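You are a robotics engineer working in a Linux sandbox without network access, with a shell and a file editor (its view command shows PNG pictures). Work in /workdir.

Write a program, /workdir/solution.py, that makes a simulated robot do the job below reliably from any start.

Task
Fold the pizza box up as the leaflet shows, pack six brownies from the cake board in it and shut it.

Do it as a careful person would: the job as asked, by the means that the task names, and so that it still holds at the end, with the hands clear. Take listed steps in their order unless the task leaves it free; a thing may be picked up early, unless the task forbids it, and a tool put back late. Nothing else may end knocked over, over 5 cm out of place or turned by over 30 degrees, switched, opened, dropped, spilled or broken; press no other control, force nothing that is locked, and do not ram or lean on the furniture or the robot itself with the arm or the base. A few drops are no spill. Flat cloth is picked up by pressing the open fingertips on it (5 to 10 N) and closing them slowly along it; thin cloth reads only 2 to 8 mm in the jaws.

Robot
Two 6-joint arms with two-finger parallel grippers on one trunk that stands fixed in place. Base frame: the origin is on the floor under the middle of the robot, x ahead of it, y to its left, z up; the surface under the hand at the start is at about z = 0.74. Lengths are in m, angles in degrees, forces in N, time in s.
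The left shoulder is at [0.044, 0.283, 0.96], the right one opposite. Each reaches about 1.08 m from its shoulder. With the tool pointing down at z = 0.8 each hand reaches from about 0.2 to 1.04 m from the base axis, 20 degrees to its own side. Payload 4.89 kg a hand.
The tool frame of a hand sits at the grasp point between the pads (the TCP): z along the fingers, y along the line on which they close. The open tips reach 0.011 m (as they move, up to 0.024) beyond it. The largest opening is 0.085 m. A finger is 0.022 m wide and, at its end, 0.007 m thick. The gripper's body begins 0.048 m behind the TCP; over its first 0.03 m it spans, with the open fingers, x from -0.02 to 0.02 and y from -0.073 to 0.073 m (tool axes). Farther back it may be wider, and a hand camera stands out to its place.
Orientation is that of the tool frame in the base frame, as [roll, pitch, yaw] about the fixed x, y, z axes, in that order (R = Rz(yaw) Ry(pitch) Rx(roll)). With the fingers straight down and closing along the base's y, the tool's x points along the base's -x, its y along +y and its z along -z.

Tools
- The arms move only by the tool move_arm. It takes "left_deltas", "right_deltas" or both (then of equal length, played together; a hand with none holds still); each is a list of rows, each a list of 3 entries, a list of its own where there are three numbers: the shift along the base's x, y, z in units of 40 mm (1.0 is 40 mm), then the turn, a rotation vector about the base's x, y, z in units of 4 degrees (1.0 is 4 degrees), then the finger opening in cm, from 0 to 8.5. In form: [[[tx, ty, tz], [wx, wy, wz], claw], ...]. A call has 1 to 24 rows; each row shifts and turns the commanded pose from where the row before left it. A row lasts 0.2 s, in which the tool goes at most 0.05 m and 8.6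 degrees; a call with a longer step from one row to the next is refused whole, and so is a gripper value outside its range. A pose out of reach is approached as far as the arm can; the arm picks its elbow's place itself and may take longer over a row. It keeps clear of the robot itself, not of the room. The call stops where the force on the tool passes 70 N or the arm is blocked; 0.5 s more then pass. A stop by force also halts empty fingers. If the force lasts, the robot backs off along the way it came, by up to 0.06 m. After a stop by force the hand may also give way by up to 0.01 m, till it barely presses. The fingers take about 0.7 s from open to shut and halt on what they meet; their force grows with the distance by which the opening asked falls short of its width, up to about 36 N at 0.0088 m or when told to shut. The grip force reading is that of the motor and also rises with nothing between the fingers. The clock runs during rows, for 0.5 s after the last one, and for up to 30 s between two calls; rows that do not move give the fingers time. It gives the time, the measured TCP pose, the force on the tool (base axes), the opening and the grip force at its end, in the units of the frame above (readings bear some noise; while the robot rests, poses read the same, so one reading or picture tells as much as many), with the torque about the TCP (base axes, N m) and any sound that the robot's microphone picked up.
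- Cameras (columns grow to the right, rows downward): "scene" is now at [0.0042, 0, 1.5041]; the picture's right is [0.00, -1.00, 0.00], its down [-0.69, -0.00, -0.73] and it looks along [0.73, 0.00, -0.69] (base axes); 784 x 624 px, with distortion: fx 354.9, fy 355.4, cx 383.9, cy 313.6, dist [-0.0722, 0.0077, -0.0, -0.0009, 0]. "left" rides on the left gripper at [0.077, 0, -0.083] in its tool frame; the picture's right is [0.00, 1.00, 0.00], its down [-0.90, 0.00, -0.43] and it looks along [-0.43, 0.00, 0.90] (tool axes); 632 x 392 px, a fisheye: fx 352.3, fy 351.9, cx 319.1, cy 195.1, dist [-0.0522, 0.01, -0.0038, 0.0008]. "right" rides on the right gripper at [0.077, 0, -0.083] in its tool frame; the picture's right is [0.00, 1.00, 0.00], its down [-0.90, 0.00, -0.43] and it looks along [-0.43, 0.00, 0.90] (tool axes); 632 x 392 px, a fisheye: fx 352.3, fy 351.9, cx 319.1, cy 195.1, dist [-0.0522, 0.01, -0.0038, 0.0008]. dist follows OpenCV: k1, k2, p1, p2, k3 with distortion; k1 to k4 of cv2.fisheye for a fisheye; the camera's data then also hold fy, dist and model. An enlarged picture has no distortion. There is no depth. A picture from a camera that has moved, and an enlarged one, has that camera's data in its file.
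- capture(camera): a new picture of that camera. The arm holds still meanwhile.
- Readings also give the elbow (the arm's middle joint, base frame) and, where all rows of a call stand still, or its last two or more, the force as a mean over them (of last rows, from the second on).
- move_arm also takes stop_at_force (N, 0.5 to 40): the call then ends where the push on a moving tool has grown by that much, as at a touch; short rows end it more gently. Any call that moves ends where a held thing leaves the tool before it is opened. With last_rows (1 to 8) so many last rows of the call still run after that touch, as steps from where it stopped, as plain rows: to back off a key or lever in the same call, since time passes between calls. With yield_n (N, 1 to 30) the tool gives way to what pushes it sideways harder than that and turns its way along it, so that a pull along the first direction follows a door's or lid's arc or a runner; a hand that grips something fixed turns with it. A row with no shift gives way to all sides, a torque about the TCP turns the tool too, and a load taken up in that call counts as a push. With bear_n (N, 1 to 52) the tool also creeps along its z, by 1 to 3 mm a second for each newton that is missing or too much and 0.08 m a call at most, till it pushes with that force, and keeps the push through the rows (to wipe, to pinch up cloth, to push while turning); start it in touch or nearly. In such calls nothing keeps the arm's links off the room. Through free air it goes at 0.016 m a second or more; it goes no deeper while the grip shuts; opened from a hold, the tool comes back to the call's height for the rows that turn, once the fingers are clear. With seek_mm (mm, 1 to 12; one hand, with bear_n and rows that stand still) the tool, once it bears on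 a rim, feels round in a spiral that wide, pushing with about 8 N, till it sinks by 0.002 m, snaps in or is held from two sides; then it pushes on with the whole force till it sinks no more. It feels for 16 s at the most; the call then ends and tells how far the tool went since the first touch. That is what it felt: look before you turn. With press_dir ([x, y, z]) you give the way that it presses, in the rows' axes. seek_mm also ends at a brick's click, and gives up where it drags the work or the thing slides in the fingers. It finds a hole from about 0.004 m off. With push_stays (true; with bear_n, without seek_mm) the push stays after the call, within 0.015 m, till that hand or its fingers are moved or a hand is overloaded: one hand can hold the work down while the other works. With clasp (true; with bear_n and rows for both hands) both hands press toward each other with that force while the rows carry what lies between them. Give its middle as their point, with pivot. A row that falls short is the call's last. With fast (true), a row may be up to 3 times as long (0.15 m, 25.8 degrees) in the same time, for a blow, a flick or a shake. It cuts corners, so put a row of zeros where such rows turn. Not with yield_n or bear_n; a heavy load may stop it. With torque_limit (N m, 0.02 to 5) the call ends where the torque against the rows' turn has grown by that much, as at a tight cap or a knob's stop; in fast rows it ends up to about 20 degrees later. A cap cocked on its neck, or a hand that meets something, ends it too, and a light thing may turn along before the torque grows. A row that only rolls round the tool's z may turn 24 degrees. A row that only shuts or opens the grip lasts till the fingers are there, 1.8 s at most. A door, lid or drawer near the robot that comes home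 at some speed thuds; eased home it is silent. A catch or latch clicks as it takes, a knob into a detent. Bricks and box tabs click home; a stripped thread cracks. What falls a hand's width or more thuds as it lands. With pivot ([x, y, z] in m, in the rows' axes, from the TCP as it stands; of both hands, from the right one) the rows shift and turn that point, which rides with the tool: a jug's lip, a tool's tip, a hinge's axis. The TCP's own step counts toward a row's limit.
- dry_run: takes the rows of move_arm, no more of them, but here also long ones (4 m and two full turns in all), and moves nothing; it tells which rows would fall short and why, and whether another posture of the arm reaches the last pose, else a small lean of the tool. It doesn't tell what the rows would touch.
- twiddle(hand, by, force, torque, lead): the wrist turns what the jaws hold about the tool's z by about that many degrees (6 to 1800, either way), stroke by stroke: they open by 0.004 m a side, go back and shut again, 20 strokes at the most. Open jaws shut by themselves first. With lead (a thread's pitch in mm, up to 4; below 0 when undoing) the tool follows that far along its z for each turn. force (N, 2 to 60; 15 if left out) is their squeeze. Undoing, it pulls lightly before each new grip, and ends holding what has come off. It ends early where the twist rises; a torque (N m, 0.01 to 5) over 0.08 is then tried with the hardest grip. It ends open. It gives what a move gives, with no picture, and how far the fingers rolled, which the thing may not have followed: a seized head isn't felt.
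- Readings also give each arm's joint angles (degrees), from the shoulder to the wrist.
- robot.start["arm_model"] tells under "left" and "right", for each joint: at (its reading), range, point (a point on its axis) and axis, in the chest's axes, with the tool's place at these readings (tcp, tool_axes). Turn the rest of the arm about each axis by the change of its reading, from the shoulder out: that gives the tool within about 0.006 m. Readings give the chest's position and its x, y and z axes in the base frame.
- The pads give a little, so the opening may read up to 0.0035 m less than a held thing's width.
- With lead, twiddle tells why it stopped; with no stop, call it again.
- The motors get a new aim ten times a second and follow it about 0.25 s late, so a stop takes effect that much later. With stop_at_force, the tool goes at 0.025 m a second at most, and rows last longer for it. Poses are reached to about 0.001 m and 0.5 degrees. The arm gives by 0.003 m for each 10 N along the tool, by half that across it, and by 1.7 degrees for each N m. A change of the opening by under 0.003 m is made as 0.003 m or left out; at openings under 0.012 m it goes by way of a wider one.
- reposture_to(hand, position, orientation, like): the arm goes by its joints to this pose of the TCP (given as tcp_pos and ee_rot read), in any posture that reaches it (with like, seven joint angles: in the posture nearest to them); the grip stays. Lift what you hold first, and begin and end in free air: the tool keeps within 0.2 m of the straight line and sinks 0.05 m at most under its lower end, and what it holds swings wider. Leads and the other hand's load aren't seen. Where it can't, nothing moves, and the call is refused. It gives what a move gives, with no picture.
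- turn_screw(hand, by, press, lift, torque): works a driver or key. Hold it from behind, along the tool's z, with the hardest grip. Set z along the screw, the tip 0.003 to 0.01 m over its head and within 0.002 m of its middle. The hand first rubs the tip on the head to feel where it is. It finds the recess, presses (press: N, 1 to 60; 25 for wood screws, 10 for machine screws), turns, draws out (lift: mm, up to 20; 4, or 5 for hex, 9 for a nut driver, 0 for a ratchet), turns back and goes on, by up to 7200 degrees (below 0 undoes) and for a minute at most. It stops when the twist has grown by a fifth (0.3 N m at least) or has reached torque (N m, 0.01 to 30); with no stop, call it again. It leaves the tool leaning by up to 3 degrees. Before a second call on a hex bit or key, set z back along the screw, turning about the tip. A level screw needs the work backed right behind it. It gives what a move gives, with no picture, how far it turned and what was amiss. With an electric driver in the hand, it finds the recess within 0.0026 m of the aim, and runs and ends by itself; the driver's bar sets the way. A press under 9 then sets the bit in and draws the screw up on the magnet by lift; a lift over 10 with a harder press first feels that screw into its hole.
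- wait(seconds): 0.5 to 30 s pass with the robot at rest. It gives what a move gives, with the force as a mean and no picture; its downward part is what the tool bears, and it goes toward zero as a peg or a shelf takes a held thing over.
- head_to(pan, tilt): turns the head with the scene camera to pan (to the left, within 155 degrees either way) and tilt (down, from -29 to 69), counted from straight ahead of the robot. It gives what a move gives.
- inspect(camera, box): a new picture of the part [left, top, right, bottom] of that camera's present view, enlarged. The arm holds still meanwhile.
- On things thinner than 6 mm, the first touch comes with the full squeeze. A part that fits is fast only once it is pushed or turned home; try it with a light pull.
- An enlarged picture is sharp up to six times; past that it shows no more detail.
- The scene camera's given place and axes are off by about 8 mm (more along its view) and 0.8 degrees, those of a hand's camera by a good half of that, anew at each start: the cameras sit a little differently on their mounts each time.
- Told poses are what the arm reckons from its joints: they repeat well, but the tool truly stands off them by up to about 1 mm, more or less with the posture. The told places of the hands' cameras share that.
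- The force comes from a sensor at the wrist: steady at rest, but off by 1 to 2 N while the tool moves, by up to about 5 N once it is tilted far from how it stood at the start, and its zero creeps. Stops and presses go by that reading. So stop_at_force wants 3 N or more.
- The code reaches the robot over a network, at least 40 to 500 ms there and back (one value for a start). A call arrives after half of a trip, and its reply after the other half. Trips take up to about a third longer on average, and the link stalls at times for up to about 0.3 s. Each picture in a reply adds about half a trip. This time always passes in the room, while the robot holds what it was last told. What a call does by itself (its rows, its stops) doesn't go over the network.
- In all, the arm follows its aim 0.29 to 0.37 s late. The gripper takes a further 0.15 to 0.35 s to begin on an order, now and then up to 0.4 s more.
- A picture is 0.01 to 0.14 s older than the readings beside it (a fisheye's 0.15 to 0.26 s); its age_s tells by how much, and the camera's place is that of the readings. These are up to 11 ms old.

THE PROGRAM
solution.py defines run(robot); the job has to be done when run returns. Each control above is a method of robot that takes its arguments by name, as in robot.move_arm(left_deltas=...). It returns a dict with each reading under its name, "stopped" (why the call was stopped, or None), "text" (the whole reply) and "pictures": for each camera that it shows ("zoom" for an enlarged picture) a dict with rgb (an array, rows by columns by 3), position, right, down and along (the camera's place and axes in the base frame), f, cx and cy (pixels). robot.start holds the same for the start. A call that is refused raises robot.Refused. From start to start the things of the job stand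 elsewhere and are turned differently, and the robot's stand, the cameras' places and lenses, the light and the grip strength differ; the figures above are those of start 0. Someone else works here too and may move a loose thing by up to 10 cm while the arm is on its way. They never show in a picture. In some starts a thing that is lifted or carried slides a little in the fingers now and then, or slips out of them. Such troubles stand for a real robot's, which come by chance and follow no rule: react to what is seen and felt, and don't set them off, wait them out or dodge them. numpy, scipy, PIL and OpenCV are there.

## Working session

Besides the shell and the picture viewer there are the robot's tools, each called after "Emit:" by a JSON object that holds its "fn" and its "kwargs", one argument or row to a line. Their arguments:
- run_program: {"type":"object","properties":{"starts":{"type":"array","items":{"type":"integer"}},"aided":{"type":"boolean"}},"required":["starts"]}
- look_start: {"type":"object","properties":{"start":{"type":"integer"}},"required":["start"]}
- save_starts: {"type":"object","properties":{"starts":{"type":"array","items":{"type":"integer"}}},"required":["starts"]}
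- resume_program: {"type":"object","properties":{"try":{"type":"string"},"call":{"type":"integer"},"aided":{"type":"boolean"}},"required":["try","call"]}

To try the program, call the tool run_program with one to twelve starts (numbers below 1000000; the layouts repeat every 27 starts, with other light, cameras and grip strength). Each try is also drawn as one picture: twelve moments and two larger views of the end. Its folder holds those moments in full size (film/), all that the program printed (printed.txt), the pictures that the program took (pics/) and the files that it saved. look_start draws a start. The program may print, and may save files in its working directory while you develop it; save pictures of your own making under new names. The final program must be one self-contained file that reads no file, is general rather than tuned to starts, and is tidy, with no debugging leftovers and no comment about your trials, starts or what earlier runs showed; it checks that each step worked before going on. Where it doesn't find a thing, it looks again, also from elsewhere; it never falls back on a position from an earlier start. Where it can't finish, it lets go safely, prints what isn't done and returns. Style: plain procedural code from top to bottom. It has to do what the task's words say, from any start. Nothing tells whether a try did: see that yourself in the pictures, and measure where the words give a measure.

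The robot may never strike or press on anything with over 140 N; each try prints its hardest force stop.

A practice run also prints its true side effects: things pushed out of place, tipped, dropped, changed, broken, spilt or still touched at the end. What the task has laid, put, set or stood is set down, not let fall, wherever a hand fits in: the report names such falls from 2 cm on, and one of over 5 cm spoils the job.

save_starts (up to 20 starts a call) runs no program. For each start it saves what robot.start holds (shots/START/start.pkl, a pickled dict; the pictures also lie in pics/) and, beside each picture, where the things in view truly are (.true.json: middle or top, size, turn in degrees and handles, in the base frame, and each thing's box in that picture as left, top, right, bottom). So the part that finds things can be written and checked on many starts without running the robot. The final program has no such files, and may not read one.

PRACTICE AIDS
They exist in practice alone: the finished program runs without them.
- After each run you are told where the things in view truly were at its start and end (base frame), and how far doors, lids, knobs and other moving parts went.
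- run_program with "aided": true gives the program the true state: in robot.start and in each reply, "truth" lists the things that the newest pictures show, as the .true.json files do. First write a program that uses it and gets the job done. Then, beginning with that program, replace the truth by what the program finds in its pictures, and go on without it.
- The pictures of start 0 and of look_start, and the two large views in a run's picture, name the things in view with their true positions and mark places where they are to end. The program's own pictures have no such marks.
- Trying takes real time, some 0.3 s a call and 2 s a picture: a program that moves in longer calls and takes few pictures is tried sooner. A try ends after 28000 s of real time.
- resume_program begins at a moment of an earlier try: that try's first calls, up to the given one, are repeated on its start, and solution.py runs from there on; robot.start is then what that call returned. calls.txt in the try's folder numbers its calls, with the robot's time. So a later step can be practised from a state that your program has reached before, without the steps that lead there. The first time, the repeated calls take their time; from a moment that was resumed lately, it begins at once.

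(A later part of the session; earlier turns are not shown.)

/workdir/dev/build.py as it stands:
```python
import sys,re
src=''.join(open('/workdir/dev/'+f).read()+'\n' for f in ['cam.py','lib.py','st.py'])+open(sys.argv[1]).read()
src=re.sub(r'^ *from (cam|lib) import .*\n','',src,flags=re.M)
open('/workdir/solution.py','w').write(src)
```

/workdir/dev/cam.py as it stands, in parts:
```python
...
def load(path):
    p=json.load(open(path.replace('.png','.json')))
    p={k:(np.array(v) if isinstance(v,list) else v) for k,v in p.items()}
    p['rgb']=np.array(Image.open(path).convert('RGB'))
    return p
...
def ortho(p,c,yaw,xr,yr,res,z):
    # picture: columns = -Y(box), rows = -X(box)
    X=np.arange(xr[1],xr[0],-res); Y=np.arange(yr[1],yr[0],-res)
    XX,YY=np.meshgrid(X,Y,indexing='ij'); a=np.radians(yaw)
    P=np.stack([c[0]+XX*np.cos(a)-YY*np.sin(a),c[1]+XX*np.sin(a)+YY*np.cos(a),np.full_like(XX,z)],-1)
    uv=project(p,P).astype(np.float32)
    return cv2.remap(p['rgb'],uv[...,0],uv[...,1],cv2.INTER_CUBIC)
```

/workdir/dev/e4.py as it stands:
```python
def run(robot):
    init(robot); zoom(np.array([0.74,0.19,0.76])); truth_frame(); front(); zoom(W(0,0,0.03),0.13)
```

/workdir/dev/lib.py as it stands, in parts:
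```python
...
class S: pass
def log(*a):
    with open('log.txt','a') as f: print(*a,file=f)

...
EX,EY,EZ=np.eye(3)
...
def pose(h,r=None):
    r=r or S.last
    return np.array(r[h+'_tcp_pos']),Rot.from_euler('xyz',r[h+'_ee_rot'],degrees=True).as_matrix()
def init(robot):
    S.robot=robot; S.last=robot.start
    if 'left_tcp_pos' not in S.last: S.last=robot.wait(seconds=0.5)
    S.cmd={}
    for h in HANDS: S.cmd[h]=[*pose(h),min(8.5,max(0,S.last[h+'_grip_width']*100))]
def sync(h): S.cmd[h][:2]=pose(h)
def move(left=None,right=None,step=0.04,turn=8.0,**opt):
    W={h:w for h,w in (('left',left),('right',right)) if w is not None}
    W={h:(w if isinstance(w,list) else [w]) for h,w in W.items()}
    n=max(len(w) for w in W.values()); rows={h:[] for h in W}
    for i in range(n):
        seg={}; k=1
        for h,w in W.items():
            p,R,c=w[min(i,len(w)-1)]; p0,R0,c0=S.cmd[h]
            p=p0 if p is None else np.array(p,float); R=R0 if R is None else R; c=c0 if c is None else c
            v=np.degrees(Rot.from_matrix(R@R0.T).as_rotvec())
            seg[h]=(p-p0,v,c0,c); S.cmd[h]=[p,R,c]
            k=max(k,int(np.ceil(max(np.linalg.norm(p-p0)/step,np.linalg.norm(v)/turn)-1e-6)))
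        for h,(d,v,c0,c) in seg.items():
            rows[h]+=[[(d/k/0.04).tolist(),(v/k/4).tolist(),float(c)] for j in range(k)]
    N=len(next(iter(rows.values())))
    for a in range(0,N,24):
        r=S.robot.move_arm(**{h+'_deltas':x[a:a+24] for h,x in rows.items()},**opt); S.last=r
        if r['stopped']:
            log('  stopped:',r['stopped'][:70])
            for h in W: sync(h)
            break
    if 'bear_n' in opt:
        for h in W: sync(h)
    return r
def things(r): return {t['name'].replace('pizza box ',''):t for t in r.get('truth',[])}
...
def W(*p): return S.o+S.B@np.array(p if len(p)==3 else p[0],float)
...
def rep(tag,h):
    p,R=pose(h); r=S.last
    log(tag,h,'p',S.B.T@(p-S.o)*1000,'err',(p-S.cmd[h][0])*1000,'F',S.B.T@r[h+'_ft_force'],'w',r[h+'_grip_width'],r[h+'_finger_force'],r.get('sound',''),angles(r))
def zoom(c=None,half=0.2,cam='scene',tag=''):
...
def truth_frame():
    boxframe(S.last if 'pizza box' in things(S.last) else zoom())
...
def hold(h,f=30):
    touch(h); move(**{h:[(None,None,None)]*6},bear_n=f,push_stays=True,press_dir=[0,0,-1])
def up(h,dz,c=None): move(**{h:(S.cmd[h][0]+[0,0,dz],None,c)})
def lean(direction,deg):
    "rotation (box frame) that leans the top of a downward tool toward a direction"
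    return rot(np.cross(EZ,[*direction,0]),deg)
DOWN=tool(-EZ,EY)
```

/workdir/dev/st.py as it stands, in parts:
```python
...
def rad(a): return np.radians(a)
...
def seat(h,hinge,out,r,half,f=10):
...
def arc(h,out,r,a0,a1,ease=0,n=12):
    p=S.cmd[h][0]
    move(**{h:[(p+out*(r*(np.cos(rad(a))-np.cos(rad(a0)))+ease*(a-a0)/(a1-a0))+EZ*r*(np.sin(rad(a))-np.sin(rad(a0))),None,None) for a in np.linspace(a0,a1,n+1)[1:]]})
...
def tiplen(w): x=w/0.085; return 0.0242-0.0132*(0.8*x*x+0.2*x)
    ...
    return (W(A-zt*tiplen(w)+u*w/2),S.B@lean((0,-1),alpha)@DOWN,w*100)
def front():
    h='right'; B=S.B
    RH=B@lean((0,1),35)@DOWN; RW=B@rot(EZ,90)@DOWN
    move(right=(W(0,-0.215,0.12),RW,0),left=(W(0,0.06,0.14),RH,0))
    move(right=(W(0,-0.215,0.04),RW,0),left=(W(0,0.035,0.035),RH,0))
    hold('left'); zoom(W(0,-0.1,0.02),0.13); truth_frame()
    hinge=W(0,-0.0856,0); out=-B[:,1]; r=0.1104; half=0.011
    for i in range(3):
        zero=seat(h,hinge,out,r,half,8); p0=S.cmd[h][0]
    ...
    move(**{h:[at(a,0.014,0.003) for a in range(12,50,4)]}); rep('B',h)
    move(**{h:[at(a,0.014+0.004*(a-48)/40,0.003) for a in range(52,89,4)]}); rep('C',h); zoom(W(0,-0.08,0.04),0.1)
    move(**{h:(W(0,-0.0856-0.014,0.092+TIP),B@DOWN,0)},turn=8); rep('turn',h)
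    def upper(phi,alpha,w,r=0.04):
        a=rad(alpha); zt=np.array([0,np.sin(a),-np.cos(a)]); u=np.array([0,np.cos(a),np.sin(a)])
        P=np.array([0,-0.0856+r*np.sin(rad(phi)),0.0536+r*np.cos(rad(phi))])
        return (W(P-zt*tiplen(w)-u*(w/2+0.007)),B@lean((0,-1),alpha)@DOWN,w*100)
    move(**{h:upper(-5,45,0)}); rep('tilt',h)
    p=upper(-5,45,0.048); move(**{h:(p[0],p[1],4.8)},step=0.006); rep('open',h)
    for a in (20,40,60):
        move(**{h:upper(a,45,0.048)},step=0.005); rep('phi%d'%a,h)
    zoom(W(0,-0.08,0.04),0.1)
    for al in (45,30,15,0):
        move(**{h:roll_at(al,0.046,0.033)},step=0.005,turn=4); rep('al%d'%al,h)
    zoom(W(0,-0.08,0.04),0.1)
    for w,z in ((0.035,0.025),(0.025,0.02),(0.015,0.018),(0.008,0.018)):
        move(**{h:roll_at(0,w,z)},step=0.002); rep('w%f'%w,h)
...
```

View /workdir/runs/020_start6/film.png

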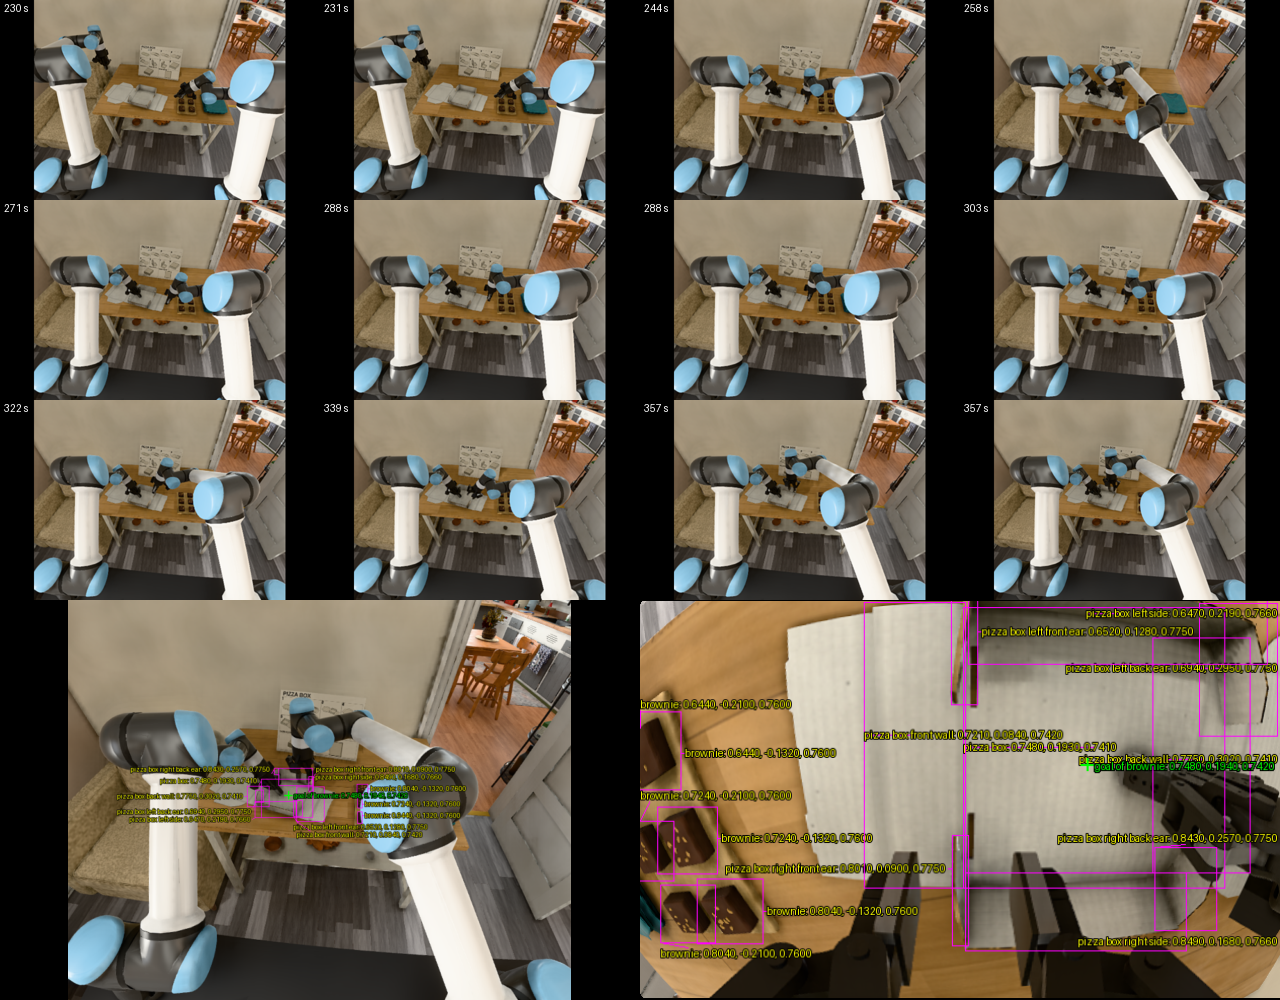

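```bash
cd /workdir; python3 - <<'E'
s=open('dev/lib.py').read()
s=s.replace("""    if 'bear_n' in opt:
        for h in W: sync(h)
""","""    for h in W:
        e=np.linalg.norm(pose(h)[0]-S.cmd[h][0])
        if 'bear_n' in opt: sync(h)
        elif e>0.007: log('  SHORT',h,e,r['text'][:200]); sync(h)
""")
open('dev/lib.py','w').write(s)
E
ls runs/00[345]*/pics | head -70; ls shots/0/pics
```

```text
runs/003_start0/pics:
000_left.json
000_left.png
000_right.json
000_right.png
000_scene.json
000_scene.png
001_zoom.json
001_zoom.png
002_zoom.json
002_zoom.png
003_zoom.json
003_zoom.png
004_zoom.json
004_zoom.png
005_zoom.json
005_zoom.png
006_zoom.json
006_zoom.png
007_zoom.json
007_zoom.png
008_zoom.json
008_zoom.png

runs/004_start0/pics:
000_left.json
000_left.png
000_right.json
000_right.png
000_scene.json
000_scene.png
002_left.json
002_left.png
004_left.json
004_left.png
005_zoom.json
005_zoom.png
010_zoom.json
010_zoom.png
011_zoom.json
011_zoom.png
013_zoom.json
013_zoom.png
014_zoom.json
014_zoom.png
015_zoom.json
015_zoom.png

runs/005_start0/pics:
000_left.json
000_left.png
000_right.json
000_right.png
000_scene.json
000_scene.png
009_scene.json
009_scene.png
010_zoom.json
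010_zoom.png
014_zoom.json
014_zoom.png
017_zoom.json
017_zoom.png
022_zoom.json
022_zoom.png
025_zoom.json
025_zoom.png
028_zoom.json
028_zoom.png
000_left.json
000_left.png
000_left.true.json
000_right.json
000_right.png
000_right.true.json
000_scene.json
000_scene.png
000_scene.true.json
```

```bash
cd /workdir; python3 - <<'E'
import sys; sys.path.insert(0,'dev')
from cam import *
t=json.load(open('shots/0/pics/000_scene.true.json'))
T=t if isinstance(t,list) else t.get('things',t)
for x in T:
    if 'pizza' in x['name']: print({k:v for k,v in x.items() if k not in('box',)})
b=[x for x in T if x['name']=='pizza box'][0]
ims=[]
for f in ['002_left','004_left']:
    p=load('runs/004_start0/pics/%s.png'%f); print(p['position'],p['along'])
    im=ortho(p,b['centre'],b['yaw'],(-0.18,0.18),(-0.24,0.38),0.0004,0.7425)
    ims.append(im)
Image.fromarray(np.vstack(ims)).save('o.jpg',quality=90)
E
```

```text
{'name': 'pizza box', 'centre': [0.789, 0.133, 0.741], 'size': [0.192, 0.171, 0.002], 'yaw': -18.0, 'tilt': 0, 'foot_top_z': [0.74, 0.742]}
{'name': 'pizza box inside', 'top': [0.789, 0.134, 0.742], 'size': [0.166, 0.136], 'yaw': -18.0}
{'name': 'pizza box left side', 'centre': [0.672, 0.171, 0.741], 'moves': 'turns', 'axis': [0.31, 0.95, 0.0], 'pivot': [0.698, 0.163, 0.741], 'now': 0.0, 'shut_open': [90.0, 0.0]}
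{'name': 'pizza box left back ear', 'centre': [0.707, 0.277, 0.741], 'handles': [[0.724, 0.294, 0.741]], 'moves': 'turns', 'axis': [0.95, -0.31, 0.0], 'pivot': [0.698, 0.25, 0.741], 'now': 0.0, 'shut_open': [90.0, 0.0]}
{'name': 'pizza box left front ear', 'centre': [0.638, 0.064, 0.741], 'handles': [[0.641, 0.039, 0.741]], 'moves': 'turns', 'axis': [-0.95, 0.31, 0.0], 'pivot': [0.646, 0.092, 0.741], 'now': -0.0, 'shut_open': [90.0, 0.0]}
{'name': 'pizza box back wall', 'centre': [0.824, 0.239, 0.741], 'moves': 'turns', 'axis': [0.95, -0.31, 0.0], 'pivot': [0.816, 0.214, 0.741], 'now': -0.0, 'shut_open': [90.0, 0.0]}
{'name': 'pizza box left lid wing', 'centre': [0.751, 0.38, 0.741], 'handles': [[0.739, 0.397, 0.741]], 'moves': 'turns', 'axis': [0.31, 0.95, 0.0], 'pivot': [0.77, 0.37, 0.741], 'now': 0.0, 'shut_open': [90.0, 0.0]}
{'name': 'pizza box front wall', 'centre': [0.754, 0.026, 0.741], 'moves': 'turns', 'axis': [-0.95, 0.31, 0.0], 'pivot': [0.762, 0.051, 0.741], 'now': -0.0, 'shut_open': [90.0, 0.0]}
[0.6191 0.181  1.0729] [ 0.4295  0.0016 -0.9031]
[0.6191 0.1811 1.0729] [ 0.4299  0.0014 -0.9029]
```

View /workdir/o.jpg

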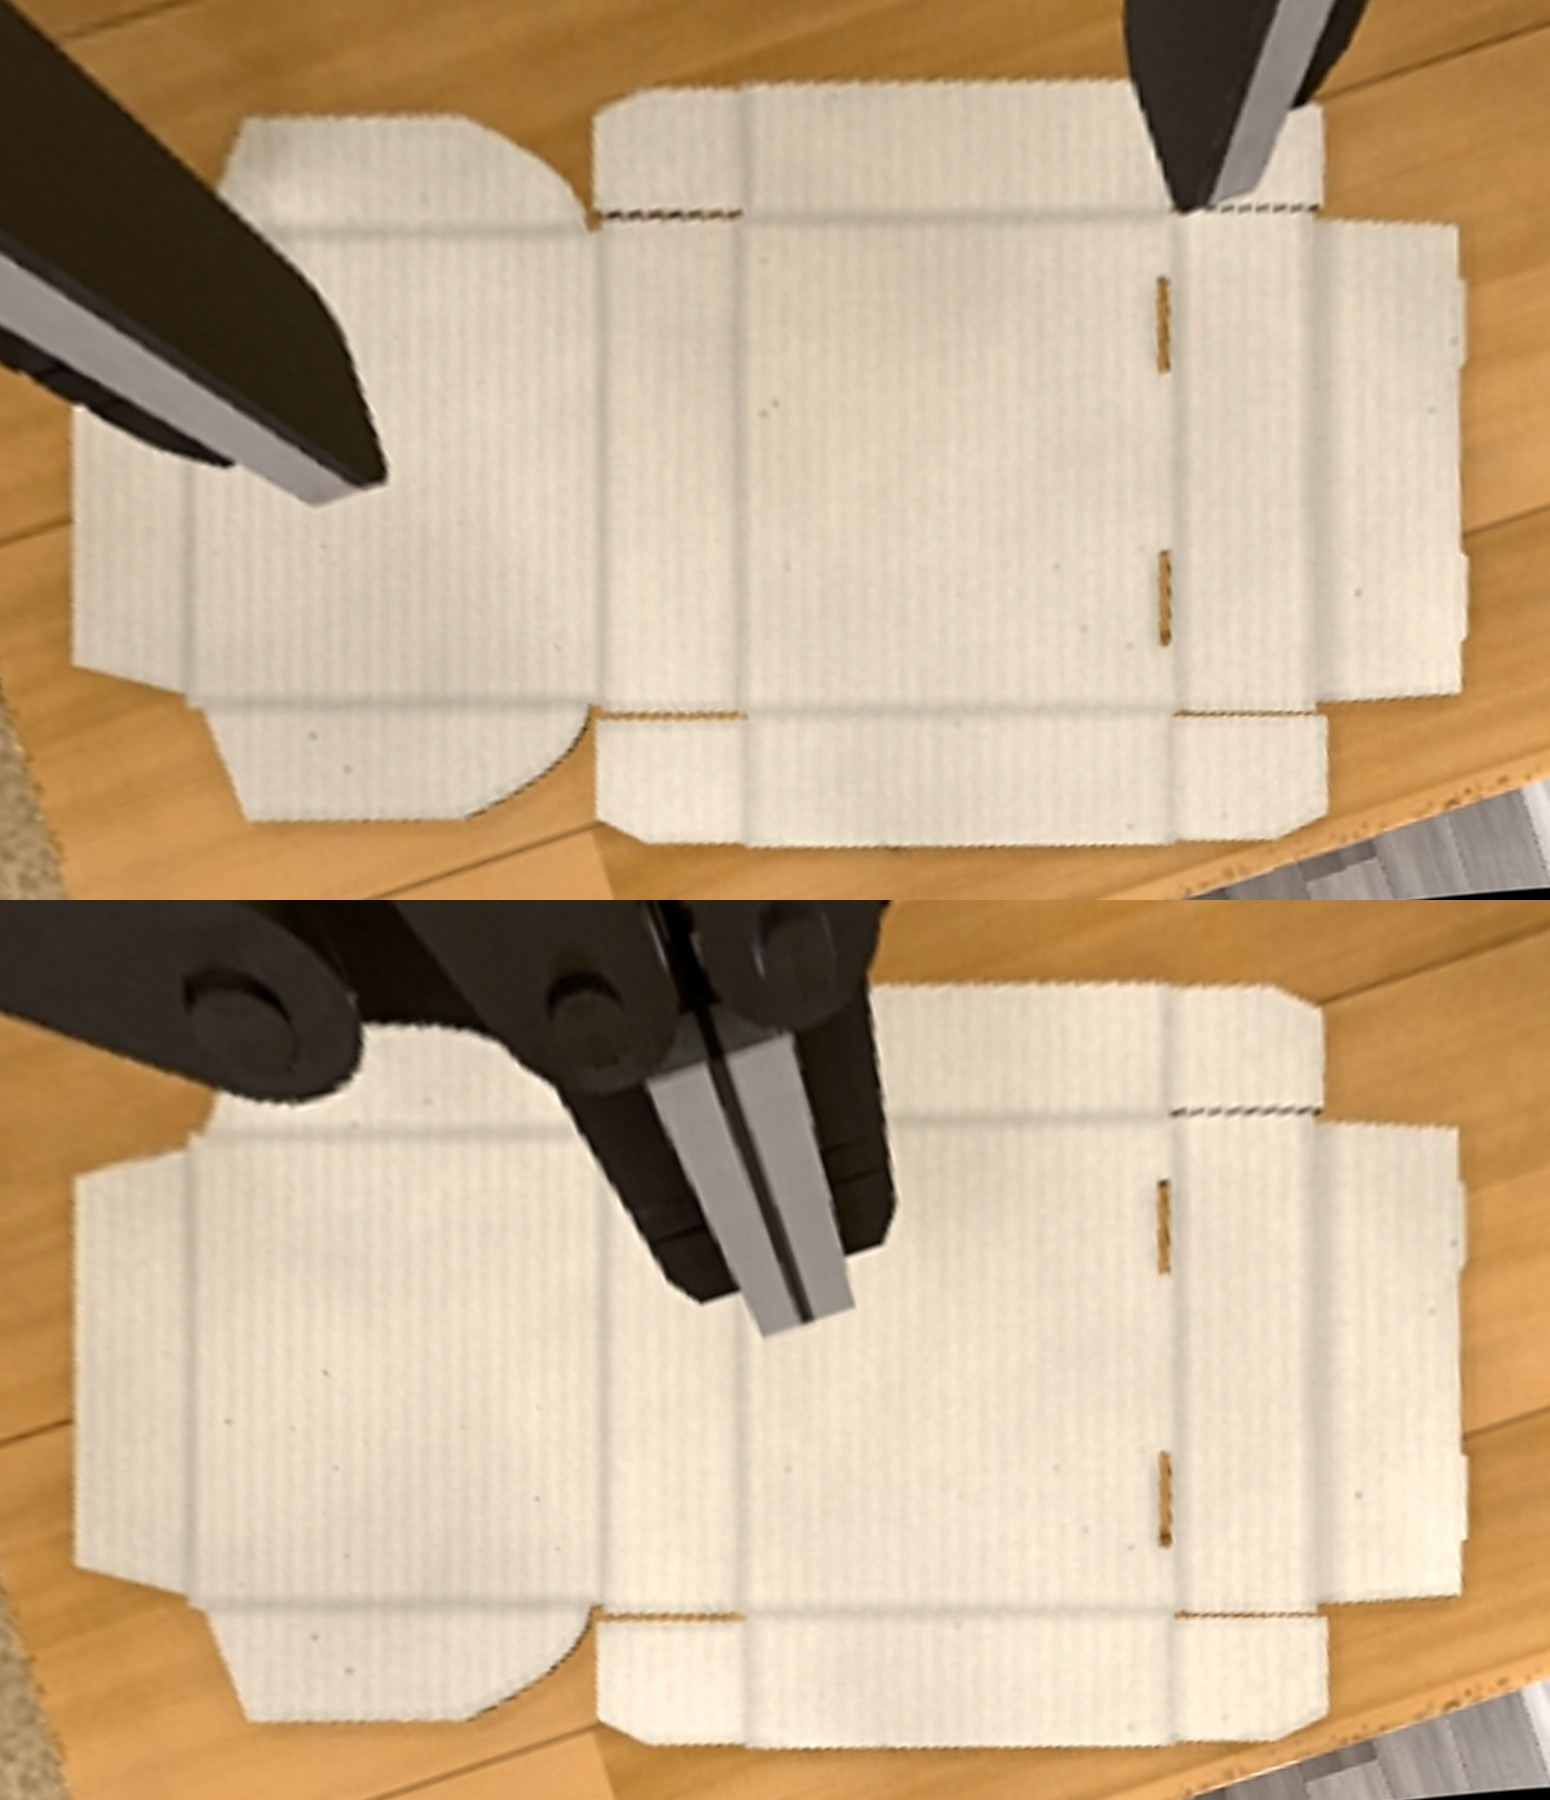

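```bash
cd /workdir; cat >> dev/st.py <<'E'
def seat2(h,edge,out,f):
    return seat(h,edge,out,0,0.011,f)
E
cat > dev/e5.py <<'E'
def run(robot):
    init(robot); zoom(np.array([0.74,0.19,0.76])); truth_frame(); B=S.B; h='right'
    RH=B@lean((0,1),30)@DOWN; RW=B@DOWN
    move(right=(W(-0.115,-0.185,0.12),RW,0),left=(W(0,-0.03,0.14),RH,0))
    move(right=(W(-0.115,-0.185,0.04),RW,0),left=(W(0,-0.05,0.035),RH,0))
    hold('left'); zoom(W(0,-0.14,0.02),0.12); truth_frame()
    for Y,Xe,f,tops in ((-0.185,-0.0915,6,(15,)),(-0.185,-0.0915,6,(25,)),(-0.185,-0.0915,6,(30,50,70,85))):
        truth_frame(); B=S.B
        zero=seat2(h,W(Xe,Y,0),-B[:,0],f); a0=0
        for a in tops:
            arc(h,-B[:,1],-Y-0.0856,a0,a,n=int((a-a0)/3)); a0=a; rep('a%.1f'%a,h)
        zoom(W(0,-0.14,0.02),0.12)
        move(**{h:(S.cmd[h][0]-B[:,0]*0.012,None,None)},step=0.008); rep('rel',h)
E
python3 dev/build.py dev/e5.py
```

```text
(no output)
```

Emit:
{"fn": "resume_program", "kwargs": {
  "try": "015_start6",
  "call": 116,
  "aided": true
}}

```text
start 6: the program ran to its end; ended at 291 s after 41 calls; force stops 0; side effects: bake box is still touched; picture: runs/021_start6/film.png
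truly, at the start (base frame, m): pizza box middle [0.77, 0.167, 0.741], turned -30.0 degrees; brownie middle [0.804, -0.132, 0.76], turned -87.0 degrees; pizza box inside top [0.77, 0.168, 0.742], turned -30.0 degrees; brownie middle [0.644, -0.132, 0.76], turned -86.0 degrees; brownie middle [0.724, -0.21, 0.76], turned -91.0 degrees; brownie middle [0.804, -0.21, 0.76], turned -90.0 degrees; brownie middle [0.724, -0.132, 0.76], turned -90.0 degrees; brownie middle [0.644, -0.21, 0.76], turned -92.0 degrees; folded teal t-shirt middle [0.735, -0.399, 0.771], turned -89.0 degrees; folded teal t-shirt middle [0.745, -0.395, 0.75], turned -91.0 degrees; pizza box left side middle [0.663, 0.228, 0.741], turned to 0.0 degrees (shut 90.0, open 0.0); pizza box left back ear middle [0.719, 0.324, 0.741], turned to 0.0 degrees (shut 90.0, open 0.0); pizza box left front ear middle [0.608, 0.13, 0.741], turned to -0.0 degrees (shut 90.0, open 0.0); pizza box back wall middle [0.825, 0.264, 0.741], turned to -0.0 degrees (shut 90.0, open 0.0); cake board middle [0.724, -0.171, 0.745], turned -90.0 degrees; pizza box front wall middle [0.714, 0.07, 0.741], turned to -0.0 degrees (shut 90.0, open 0.0)
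truly, at the end (base frame, m): pizza box middle [0.747, 0.191, 0.741], turned -13.0 degrees; brownie middle [0.804, -0.132, 0.76], turned -87.0 degrees; pizza box inside top [0.748, 0.193, 0.742], turned -13.0 degrees; brownie middle [0.644, -0.132, 0.76], turned -86.0 degrees; brownie middle [0.724, -0.21, 0.76], turned -91.0 degrees; brownie middle [0.804, -0.21, 0.76], turned -90.0 degrees; brownie middle [0.724, -0.132, 0.76], turned -90.0 degrees; brownie middle [0.644, -0.21, 0.76], turned -92.0 degrees; pizza box front wall middle [0.723, 0.088, 0.758], turned to 39.0 degrees (shut 90.0, open 0.0); pizza box wall top middle [0.718, 0.066, 0.776], turned to 0.8 degrees (shut 90.0, open 0.0); pizza box right front ear middle [0.803, 0.09, 0.775], turned to 82.4 degrees (shut 90.0, open 0.0); pizza box left front ear middle [0.653, 0.125, 0.775], turned to 82.5 degrees (shut 90.0, open 0.0); pizza box inner wall middle [0.713, 0.045, 0.795], turned to 1.0 degrees (shut 90.0, open 0.0); pizza box right side middle [0.849, 0.168, 0.766], turned to 71.7 degrees (shut 90.0, open 0.0); pizza box left side middle [0.645, 0.215, 0.766], turned to 71.2 degrees (shut 90.0, open 0.0); pizza box right back ear middle [0.842, 0.257, 0.775], turned to 84.5 degrees (shut 90.0, open 0.0)
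truly, parts that move: pizza box left side turns from 90 (shut) to 0 (open) degrees: 0 at the start, 0 to 72 on the way, 71.2 at the end; pizza box left back ear turns from 90 (shut) to 0 (open) degrees: 0 at the start, 0 to 0 on the way, 0 at the end; pizza box left front ear turns from 90 (shut) to 0 (open) degrees: -0 at the start, -0 to 86.6 on the way, 82.5 at the end; pizza box back wall turns from 90 (shut) to 0 (open) degrees: -0 at the start, -0 to -0 on the way, -0 at the end; pizza box front wall turns from 90 (shut) to 0 (open) degrees: -0 at the start, -0 to 81.7 on the way, 39 at the end; pizza box inner wall turns from 90 (shut) to 0 (open) degrees: 0 at the start, 0 to 3.9 on the way, 1 at the end; pizza box wall top turns from 90 (shut) to 0 (open) degrees: -0 at the start, -0 to 5 on the way, 0.8 at the end; pizza box right front ear turns from 90 (shut) to 0 (open) degrees: 82.4 at the start, 82.3 to 86.6 on the way, 82.4 at the end
```

```bash
cd /workdir; X="lbe|rbe|ls|rs|lfe|rfe" ./l zoom 2:
```

```text
/workdir/runs/021_start6 4
box [745.2 191.  740. ] -13.851983246730011
box [745.4 191.  740. ] -13.925520613574768
box [745.4 191.  740. ] -13.925520613574768
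seated right p [-101.1 -185.1   24. ]  F [-6.8 -0.4  2.5] w 0.0 16.4  {box: ([1.0, 0.0, 1.0], -14.0, 0)}
a15.0 right p [-100.2 -182.    48.3]  F [-2.  -0.3 -1.6] w 0.0 16.5  {fw: 11.2, wt: 3.9, iw: 3.1, box: ([1.0, 0.0, 1.0], -14.0, 0)}
rel right p [-110.7 -181.9   49.6]  F [-0.2 -0.   0.1] w 0.0 16.8  {wt: 0.6, iw: 0.7, box: ([1.0, 0.0, 1.0], -14.0, 0)}
box [746.4 191.  740. ] -13.925520613574768
seated right p [-100.8 -185.4   24.2]  F [-7.3 -0.7  3. ] w 0.0 15.9  {wt: 0.6, iw: 0.7, box: ([1.0, 0.0, 1.0], -14.0, 0)}
a25.0 right p [ -99.1 -175.8   66. ]  F [-0.1 -0.5 -0.6] w 0.0 16.5  {fw: 2.0, iw: 0.4, box: ([1.0, 0.0, 1.0], -13.0, 0)}
rel right p [-110.8 -175.9   65.5]  F [-0.  -0.4 -0.3] w 0.0 16.1  {fw: 2.0, iw: 0.4, box: ([1.0, 0.0, 1.0], -13.0, 0)}
box [746.8 191.4 740. ] -13.20294017974533
seated right p [-102.8 -185.3   23.9]  F [-7.  -0.6  2.8] w 0.0 15.7  {fw: 2.0, iw: 0.4, box: ([0.0, -0.0, 1.0], -13.0, 0)}
a30.0 right p [-101.6 -172.8   71.7]  F [-6.7 -1.7 -1.7] w 0.0 16.1  {fw: 27.2, wt: 5.0, iw: 3.9, box: ([0.0, -0.0, 1.0], -13.0, 0)}
a50.0 right p [-101.7 -150.5   99. ]  F [-3.9 -1.2 -2.7] w 0.0 15.7  {fw: 47.3, wt: 5.0, iw: 3.9, box: ([0.0, -0.0, 1.0], -13.0, 0)}
a70.0 right p [-101.5 -120.8  116.5]  F [-5.9 -1.7 -1.2] w 0.0 16.3  {fw: 67.0, wt: 5.0, iw: 3.9, box: ([0.0, -0.0, 1.0], -13.0, 0)}
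a85.0 right p [-101.7  -95.7  122.2]  F [-4.3 -1.8 -1.2] w 0.0 15.5  {fw: 81.7, wt: 5.0, iw: 3.9, box: ([0.0, -0.0, 1.0], -13.0, 0)}
rel right p [-111.5  -94.9  123.3]  F [ 0.5 -0.4 -0.2] w 0.0 16.4  {fw: 39.0, wt: 0.8, iw: 1.0, box: ([0.0, -0.0, 1.0], -13.0, 0)}
```

```bash
cd /workdir
python3 - <<'E'
s=open('dev/st.py').read()
a=s.index("def front():"); b=s.index("    p=upper(-5,45,0.048)")
s=s[:a]+'''def arc2(h,out,r,a0,a1,**opt):
    p=S.cmd[h][0]
    return move(**{h:[(p+out*r*(np.cos(rad(a))-np.cos(rad(a0)))+EZ*r*(np.sin(rad(a))-np.sin(rad(a0))),None,None) for a in np.linspace(a0,a1,int((a1-a0)/2.5)+1)[1:]]},**opt)
def front():
    h='right'; B=S.B
    RH=B@lean((0,1),30)@DOWN; RW=B@DOWN
    move(right=(W(-0.115,-0.185,0.12),RW,0),left=(W(0,-0.04,0.14),RH,0))
    move(right=(W(-0.115,-0.185,0.04),RW,0),left=(W(0,-0.05,0.035),RH,0))
    hold('left',35); zoom(W(0,-0.14,0.02),0.12)
    for i in range(3):
        truth_frame(); B=S.B
        zero=seat2(h,W(-0.0915,-0.185,0),-B[:,0],5)
        arc2(h,-B[:,1],0.0994,0,40,bear_n=6,press_dir=list(B[:,0])); rep('A',h)
        ok=(B.T@(pose(h)[0]-S.o))[0]<-0.097
        if ok: arc2(h,-B[:,1],0.0994,40,88,bear_n=6,press_dir=list(B[:,0])); rep('B',h)
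        move(**{h:(S.cmd[h][0]-B[:,0]*0.015,None,None)},step=0.008); rep('rel',h)
        if ok: break
        move(**{h:(W(-0.115,-0.185,0.06),None,None)})
    up('left',0.02); move(left=(W(0,0.035,0.04),B@lean((0,1),35)@DOWN,0)); hold('left'); zoom(W(0,-0.08,0.04),0.12); truth_frame(); B=S.B
    def upper(phi,alpha,w,r=0.04,P=None):
        a=rad(alpha); zt=np.array([0,np.sin(a),-np.cos(a)]); u=np.array([0,np.cos(a),np.sin(a)])
        if P is None: P=np.array([0,-0.0856+r*np.sin(rad(phi)),0.0536+r*np.cos(rad(phi))])
        return (W(P-zt*tiplen(w)-u*(w/2+0.007)),B@lean((0,-1),alpha)@DOWN,w*100)
    move(**{h:[(W(-0.12,-0.2,0.14),None,0),upper(0,45,0,P=np.array([0,-0.21,0.09])),upper(0,45,0,P=np.array([0,-0.2,0.035]))]})
    move(**{h:[upper(0,45,0,P=np.array([0,-0.0856-0.095*np.cos(rad(a)),0.095*np.sin(rad(a))])) for a in range(22,86,7)]+[upper(-5,45,0)]}); rep('tilt',h)
'''+s[b:]
open('dev/st.py','w').write(s)
E
python3 dev/build.py dev/e4.py
```

```text
(no output)
```

Emit:
{"fn": "resume_program", "kwargs": {
  "try": "015_start6",
  "call": 116,
  "aided": true
}}

```text
start 6: the program ran to its end; ended at 333 s after 52 calls; force stops 0; side effects: bake box is still touched; picture: runs/022_start6/film.png
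truly, at the start (base frame, m): pizza box middle [0.77, 0.167, 0.741], turned -30.0 degrees; brownie middle [0.804, -0.132, 0.76], turned -87.0 degrees; pizza box inside top [0.77, 0.168, 0.742], turned -30.0 degrees; brownie middle [0.644, -0.132, 0.76], turned -86.0 degrees; brownie middle [0.724, -0.21, 0.76], turned -91.0 degrees; brownie middle [0.804, -0.21, 0.76], turned -90.0 degrees; brownie middle [0.724, -0.132, 0.76], turned -90.0 degrees; brownie middle [0.644, -0.21, 0.76], turned -92.0 degrees; folded teal t-shirt middle [0.735, -0.399, 0.771], turned -89.0 degrees; folded teal t-shirt middle [0.745, -0.395, 0.75], turned -91.0 degrees; pizza box left side middle [0.663, 0.228, 0.741], turned to 0.0 degrees (shut 90.0, open 0.0); pizza box left back ear middle [0.719, 0.324, 0.741], turned to 0.0 degrees (shut 90.0, open 0.0); pizza box left front ear middle [0.608, 0.13, 0.741], turned to -0.0 degrees (shut 90.0, open 0.0); pizza box back wall middle [0.825, 0.264, 0.741], turned to -0.0 degrees (shut 90.0, open 0.0); cake board middle [0.724, -0.171, 0.745], turned -90.0 degrees; pizza box front wall middle [0.714, 0.07, 0.741], turned to -0.0 degrees (shut 90.0, open 0.0)
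truly, at the end (base frame, m): pizza box middle [0.748, 0.191, 0.741], turned -14.0 degrees; brownie middle [0.804, -0.132, 0.76], turned -87.0 degrees; pizza box inside top [0.748, 0.192, 0.742], turned -14.0 degrees; brownie middle [0.644, -0.132, 0.76], turned -86.0 degrees; brownie middle [0.724, -0.21, 0.76], turned -91.0 degrees; brownie middle [0.804, -0.21, 0.76], turned -90.0 degrees; brownie middle [0.724, -0.132, 0.76], turned -90.0 degrees; brownie middle [0.644, -0.21, 0.76], turned -92.0 degrees; pizza box inner wall middle [0.731, 0.121, 0.811], turned to -14.4 degrees (shut 90.0, open 0.0); pizza box wall top middle [0.726, 0.099, 0.794], turned to 77.7 degrees (shut 90.0, open 0.0); pizza box back wall middle [0.775, 0.3, 0.741], turned to 0.0 degrees (shut 90.0, open 0.0); pizza box front wall middle [0.726, 0.102, 0.767], turned to 77.0 degrees (shut 90.0, open 0.0); pizza box right back ear middle [0.853, 0.253, 0.779], turned to 84.4 degrees (shut 90.0, open 0.0); pizza box left back ear middle [0.684, 0.295, 0.779], turned to 83.1 degrees (shut 90.0, open 0.0); pizza box left front ear middle [0.645, 0.138, 0.779], turned to 103.3 degrees (shut 90.0, open 0.0); pizza box right side middle [0.856, 0.164, 0.763], turned to 56.0 degrees (shut 90.0, open 0.0)
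truly, parts that move: pizza box left side turns from 90 (shut) to 0 (open) degrees: 0 at the start, 0 to 72 on the way, 71.1 at the end; pizza box left back ear turns from 90 (shut) to 0 (open) degrees: 0 at the start, 0 to 83.1 on the way, 83.1 at the end; pizza box left front ear turns from 90 (shut) to 0 (open) degrees: -0 at the start, -0 to 171.5 on the way, 103.3 at the end; pizza box back wall turns from 90 (shut) to 0 (open) degrees: -0 at the start, -0 to -0 on the way, 0 at the end; pizza box front wall turns from 90 (shut) to 0 (open) degrees: -0 at the start, -0 to 134.9 on the way, 77 at the end; pizza box inner wall turns from 90 (shut) to 0 (open) degrees: 0 at the start, -37.4 to 9.9 on the way, -14.4 at the end; pizza box wall top turns from 90 (shut) to 0 (open) degrees: -0 at the start, -0 to 129.1 on the way, 77.7 at the end; pizza box right front ear turns from 90 (shut) to 0 (open) degrees: 82.4 at the start, 82.4 to 171.5 on the way, 171.3 at the end
```

```bash
cd /workdir; X="lbe|rbe" ./l zoom 3: 520
```

```text
/workdir/runs/022_start6 5
box [745.2 191.  740. ] -13.851983246730011
box [745.4 191.  740. ] -13.925520613574768
seated right p [-101.4 -185.5   24. ]  F [-4.4  0.2  1.9] w 0.0 16.0  {lfe: 82.5, rfe: 82.4, ls: 72.0, rs: 72.6, box: ([1.0, 0.0, 1.0], -14.0, 0)}
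A right p [ -89.4 -162.4   87.4]  F [-0.  -0.3 -0.7] w 0.0 16.1  {fw: 0.3, lfe: 82.5, rfe: 82.4, ls: 72.0, rs: 72.6, iw: 0.5, box: ([1.0, 0.0, 1.0], -14.0, 0)}
rel right p [-103.9 -162.3   88.1]  F [ 0.6 -0.5 -0.8] w 0.0 16.0  {fw: 0.3, lfe: 82.5, rfe: 82.4, ls: 72.0, rs: 72.6, iw: 0.5, box: ([1.0, 0.0, 1.0], -14.0, 0)}
box [746.4 191.  740. ] -13.925520613574768
seated right p [-101.  -184.9   23.9]  F [-4.3 -0.   0. ] w 0.0 16.3  {lfe: 82.5, rfe: 82.4, iw: 0.5, ls: 72.0, rs: 72.5, box: ([1.0, 0.0, 1.0], -14.0, 0)}
A right p [-100.1 -162.    87.2]  F [-5.1 -1.4 -1.4] w 0.0 15.9  {fw: 36.3, wt: 4.9, lfe: 82.5, rfe: 82.4, iw: 3.9, ls: 72.0, rs: 72.5, box: ([1.0, 0.0, 1.0], -13.0, 0)}
B right p [-100.3  -89.7  123.2]  F [-4.6 -2.3 -0.8] w 0.0 10.1  {fw: 84.1, wt: 4.9, iw: 3.9, lfe: 87.4, rfe: 87.5, ls: 71.1, rs: 71.7, box: ([1.0, 0.0, 1.0], -13.0, 0)}
rel right p [-113.5  -89.5  122.9]  F [ 0.5 -0.6 -0.1] w 0.0 16.3  {fw: 39.2, wt: 0.8, lfe: 82.5, rfe: 82.4, iw: 1.0, ls: 71.1, rs: 71.7, box: ([1.0, 0.0, 1.0], -13.0, 0)}
  SHORT left 0.015403246411065509 clock: 278.3
left_tcp_pos: [0.733, 0.1426, 0.7683]
left_ee_rot: [-150.2, 0.0, 166.2]
left_ft_force: [1.0, 0.6, -0.8]
left_moment: [-0.07, 0.16, -0.06]
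left_grip_width: 0.0
left_finger_force: 16.2
left
box [747.  191.7 740. ] -13.226829610393938
tilt right p [   0.9 -111.4  106.1]  F [ 2.8 -2.1  0.2] w 0.0 16.6  {iw: 3.8, wt: 4.5, fw: 83.8, rfe: 87.3, lfe: 87.2, box: ([1.0, 0.0, 1.0], -14.0, 0)}
open right p [   1.1 -123.8   85.4]  F [ 1.7 -1.6  0.3] w 0.0484 0.0  {iw: 3.5, wt: 4.1, fw: 85.9, rfe: 88.1, lfe: 88.1, box: ([1.0, 0.0, 1.0], -14.0, 0)}
phi20 right p [   1.3 -107.6   83.4]  F [ 3.  -2.   0.7] w 0.0484 0.0  {iw: 5.1, wt: 6.3, fw: 94.9, rfe: 104.4, lfe: 104.0, box: ([1.0, 0.0, 1.0], -14.0, 0)}
phi40 right p [  1.3 -95.5  76.8]  F [ 2.1 -2.2  2.1] w 0.0488 0.7  {wt: 7.9, iw: 6.4, fw: 102.9, rfe: 124.8, lfe: 124.5, box: ([1.0, 0.0, 1.0], -14.0, 0)}
phi60 right p [  1.4 -86.5  66.4]  F [ 2.5 -1.8  2.5] w 0.0488 1.5  {wt: 7.0, iw: 5.9, fw: 112.5, rfe: 136.6, lfe: 136.0, box: ([1.0, 0.0, 1.0], -14.0, 0)}
al45 right p [  1.1 -84.2  64.3]  F [ 2.7 -1.9  1.9] w 0.0464 1.3  {wt: 7.4, fw: 114.9, iw: 5.8, rfe: 137.7, lfe: 137.5, box: ([1.0, 0.0, 1.0], -14.0, 0)}
al30 right p [  1.4 -76.7  63.3]  F [ 1.5 -1.7  3.7] w 0.0464 0.9  {wt: 8.6, fw: 124.0, iw: 6.6, rfe: 153.2, lfe: 153.1, box: ([1.0, 0.0, 1.0], -14.0, 0)}
al15 right p [  1.3 -68.3  62.7]  F [-0.5 -0.   8.2] w 0.0472 2.6  {wt: 17.9, fw: 130.1, iw: 9.9, rfe: 157.2, lfe: 157.1, box: ([1.0, 0.0, 1.0], -14.0, 0)}
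  SHORT right 0.0073513436138686935 clock: 306.5
left_tcp_pos: [0.7564, 0.2253, 0.7635]
left_ee_rot: [-144.5, 0.0, 165.8]
left_ft_force: [-3.6, -1.7, 29.5]
left_still pressing with: 30
left_moment: [-0.14, 0.42, -0.18]
left_grip_width: 
al0 right p [  1.3 -60.8  59.1]  F [1.3 5.5 8.7] w 0.0484 4.6  {wt: 43.7, fw: 134.8, iw: 9.7, rfe: 156.8, lfe: 156.8, box: ([1.0, 0.0, 1.0], -14.0, 0)}
  SHORT right 0.010533206438062569 clock: 309.6
left_tcp_pos: [0.7564, 0.2252, 0.7635]
left_ee_rot: [-144.5, 0.1, 165.8]
left_ft_force: [-3.3, -1.8, 29.1]
left_still pressing with: 30
left_moment: [-0.14, 0.37, -0.1]
left_grip_width: 0
w0.035000 right p [  0.7 -64.   55.2]  F [ 1.3 16.9 22.8] w 0.0416 12.0  {wt: 92.3, fw: 130.9, iw: -4.3, rfe: 167.8, lfe: 167.7, box: ([1.0, 0.0, 1.0], -14.0, 0)}
  SHORT right 0.016222380779900517 clock: 312.4
left_tcp_pos: [0.7563, 0.2249, 0.7635]
left_ee_rot: [-144.5, 0.2, 165.8]
left_ft_force: [-1.9, -2.9, 28.2]
left_still pressing with: 30
left_moment: [-0.16, 0.38, -0.12]
left_grip_width: 
w0.025000 right p [  0.8 -67.3  57. ]  F [-0.1 28.1 44.3] w 0.0372 20.0  {wt: 118.1, fw: 126.2, iw: -23.3, rfe: 171.3, lfe: 171.3, box: ([1.0, 0.0, 1.0], -14.0, 0)}
w0.015000 right p [  1.  -81.6  40.2]  F [ 3.3 24.9 44. ] w 0.0853 16.6  {fw: 126.8, wt: 127.6, iw: -34.3, rfe: 171.5, lfe: 171.5, box: ([1.0, -0.0, 1.0], -14.0, 0)}
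w0.008000 right p [  1.2 -86.1  41.6]  F [ 3.3 21.  46.3] w 0.0863 18.0  {fw: 126.8, wt: 127.6, iw: -34.3, rfe: 171.5, lfe: 171.5, box: ([1.0, -0.0, 1.0], -14.0, 0)}
shut right p [  1.1 -86.3  41.4]  F [ 3.  20.5 45.5] w 0.0863 17.8  {fw: 127.2, wt: 128.4, iw: -35.9, rfe: 171.4, lfe: 171.4, box: ([1.0, -0.0, 1.0], -14.0, 0)}
open right p [  1.1 -86.4  41.2]  F [ 3.4 20.4 45.4] w 0.0863 18.1  {fw: 127.6, wt: 129.1, iw: -37.4, rfe: 171.3, lfe: 171.2, box: ([1.0, -0.0, 1.0], -14.0, 0)}
  SHORT right 0.034033515995919514 clock: 332.2
left_tcp_pos: [0.7566, 0.2241, 0.7634]
left_ee_rot: [-144.4, 0.0, 165.8]
left_ft_force: [-4.1, -4.4, 29.8]
left_still pressing with: 30
left_moment: [-0.17, 0.42, -0.1]
left_grip_width: 0
up right p [ -1.8 -99.  111.8]  F [-0.1 -0.3 -1. ] w 0.03 0.1  {iw: -14.4, wt: 77.7, fw: 77.0, lfe: 103.3, rs: 56.0, box: ([1.0, -0.0, 1.0], -14.0, 0)}
```

View /workdir/o.jpg

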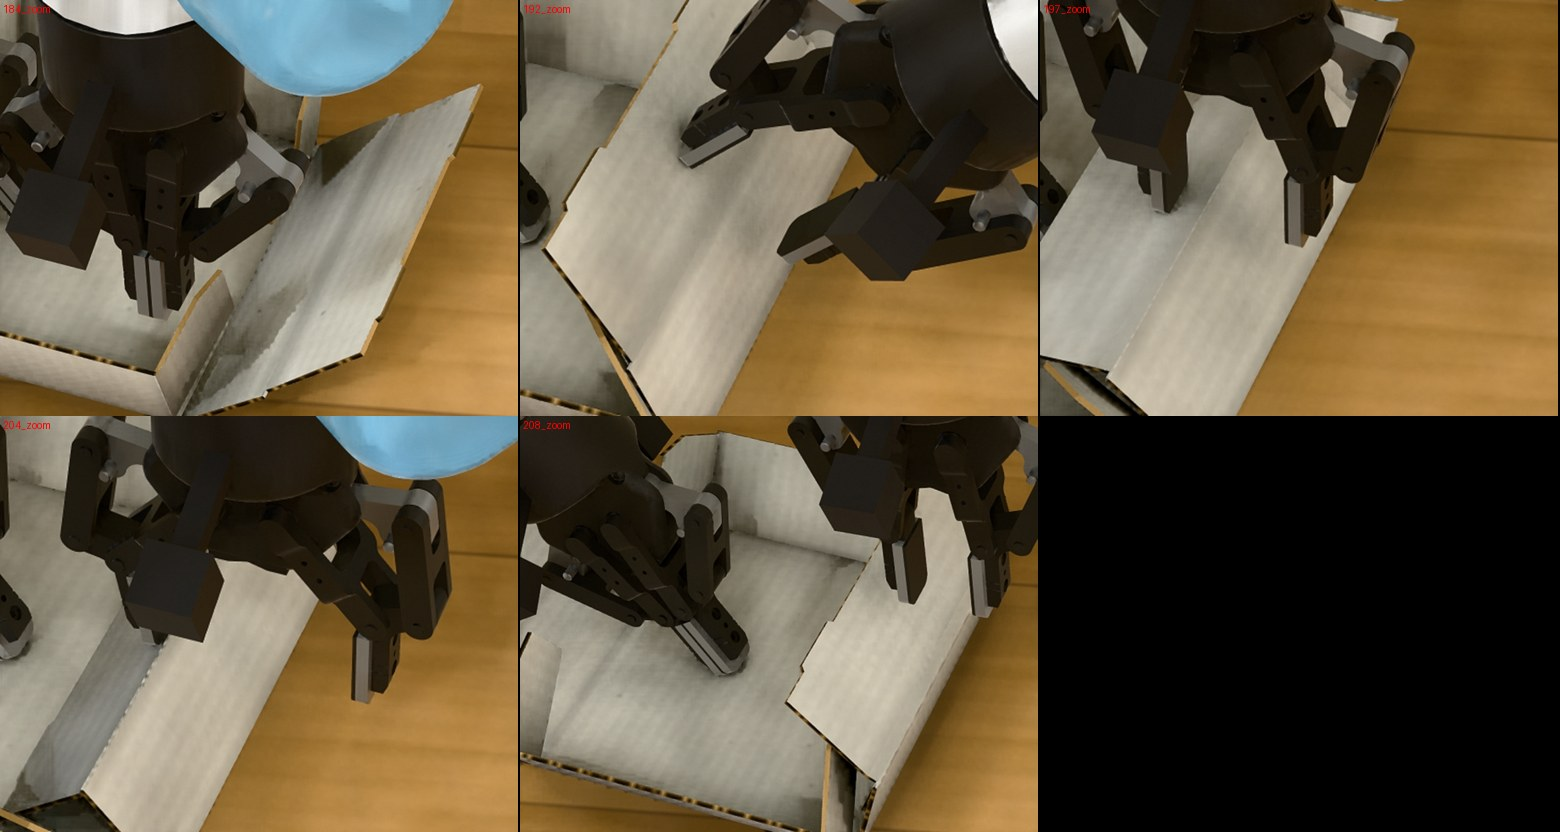

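```bash
cd /workdir
python3 - <<'E'
import sys,pickle; sys.path.insert(0,'dev')
from cam import *
ims=[]
for s in range(27):
    T={}
    for c in ('scene','left','right'):
        t=json.load(open(f'shots/{s}/pics/000_{c}.true.json')); t=t if isinstance(t,list) else t.get('things',t)
        for x in t: T.setdefault(x['name'],x)
    b=T['pizza box']; k=T.get('cake board')
    p=load(f'shots/{s}/pics/000_scene.png')
    im=ortho(p,(0,0),0,(0.45,1.15),(-0.45,0.8),0.004,0.74)
    im=np.ascontiguousarray(im); cv2.putText(im,str(s),(3,14),0,0.5,(255,0,0),2); ims.append(im)
    print(s,b['centre'][:2],b['yaw'],k['centre'][:2],k['yaw'],k['size'][:2])
ims+= [ims[0]*0]*3
Image.fromarray(np.vstack([np.hstack(ims[i*5:i*5+5]) for i in range(6)])).save('o.jpg',quality=90)
E
```

```text
Traceback (most recent call last):
  File "<stdin>", line 13, in <module>
TypeError: 'NoneType' object is not subscriptable
```

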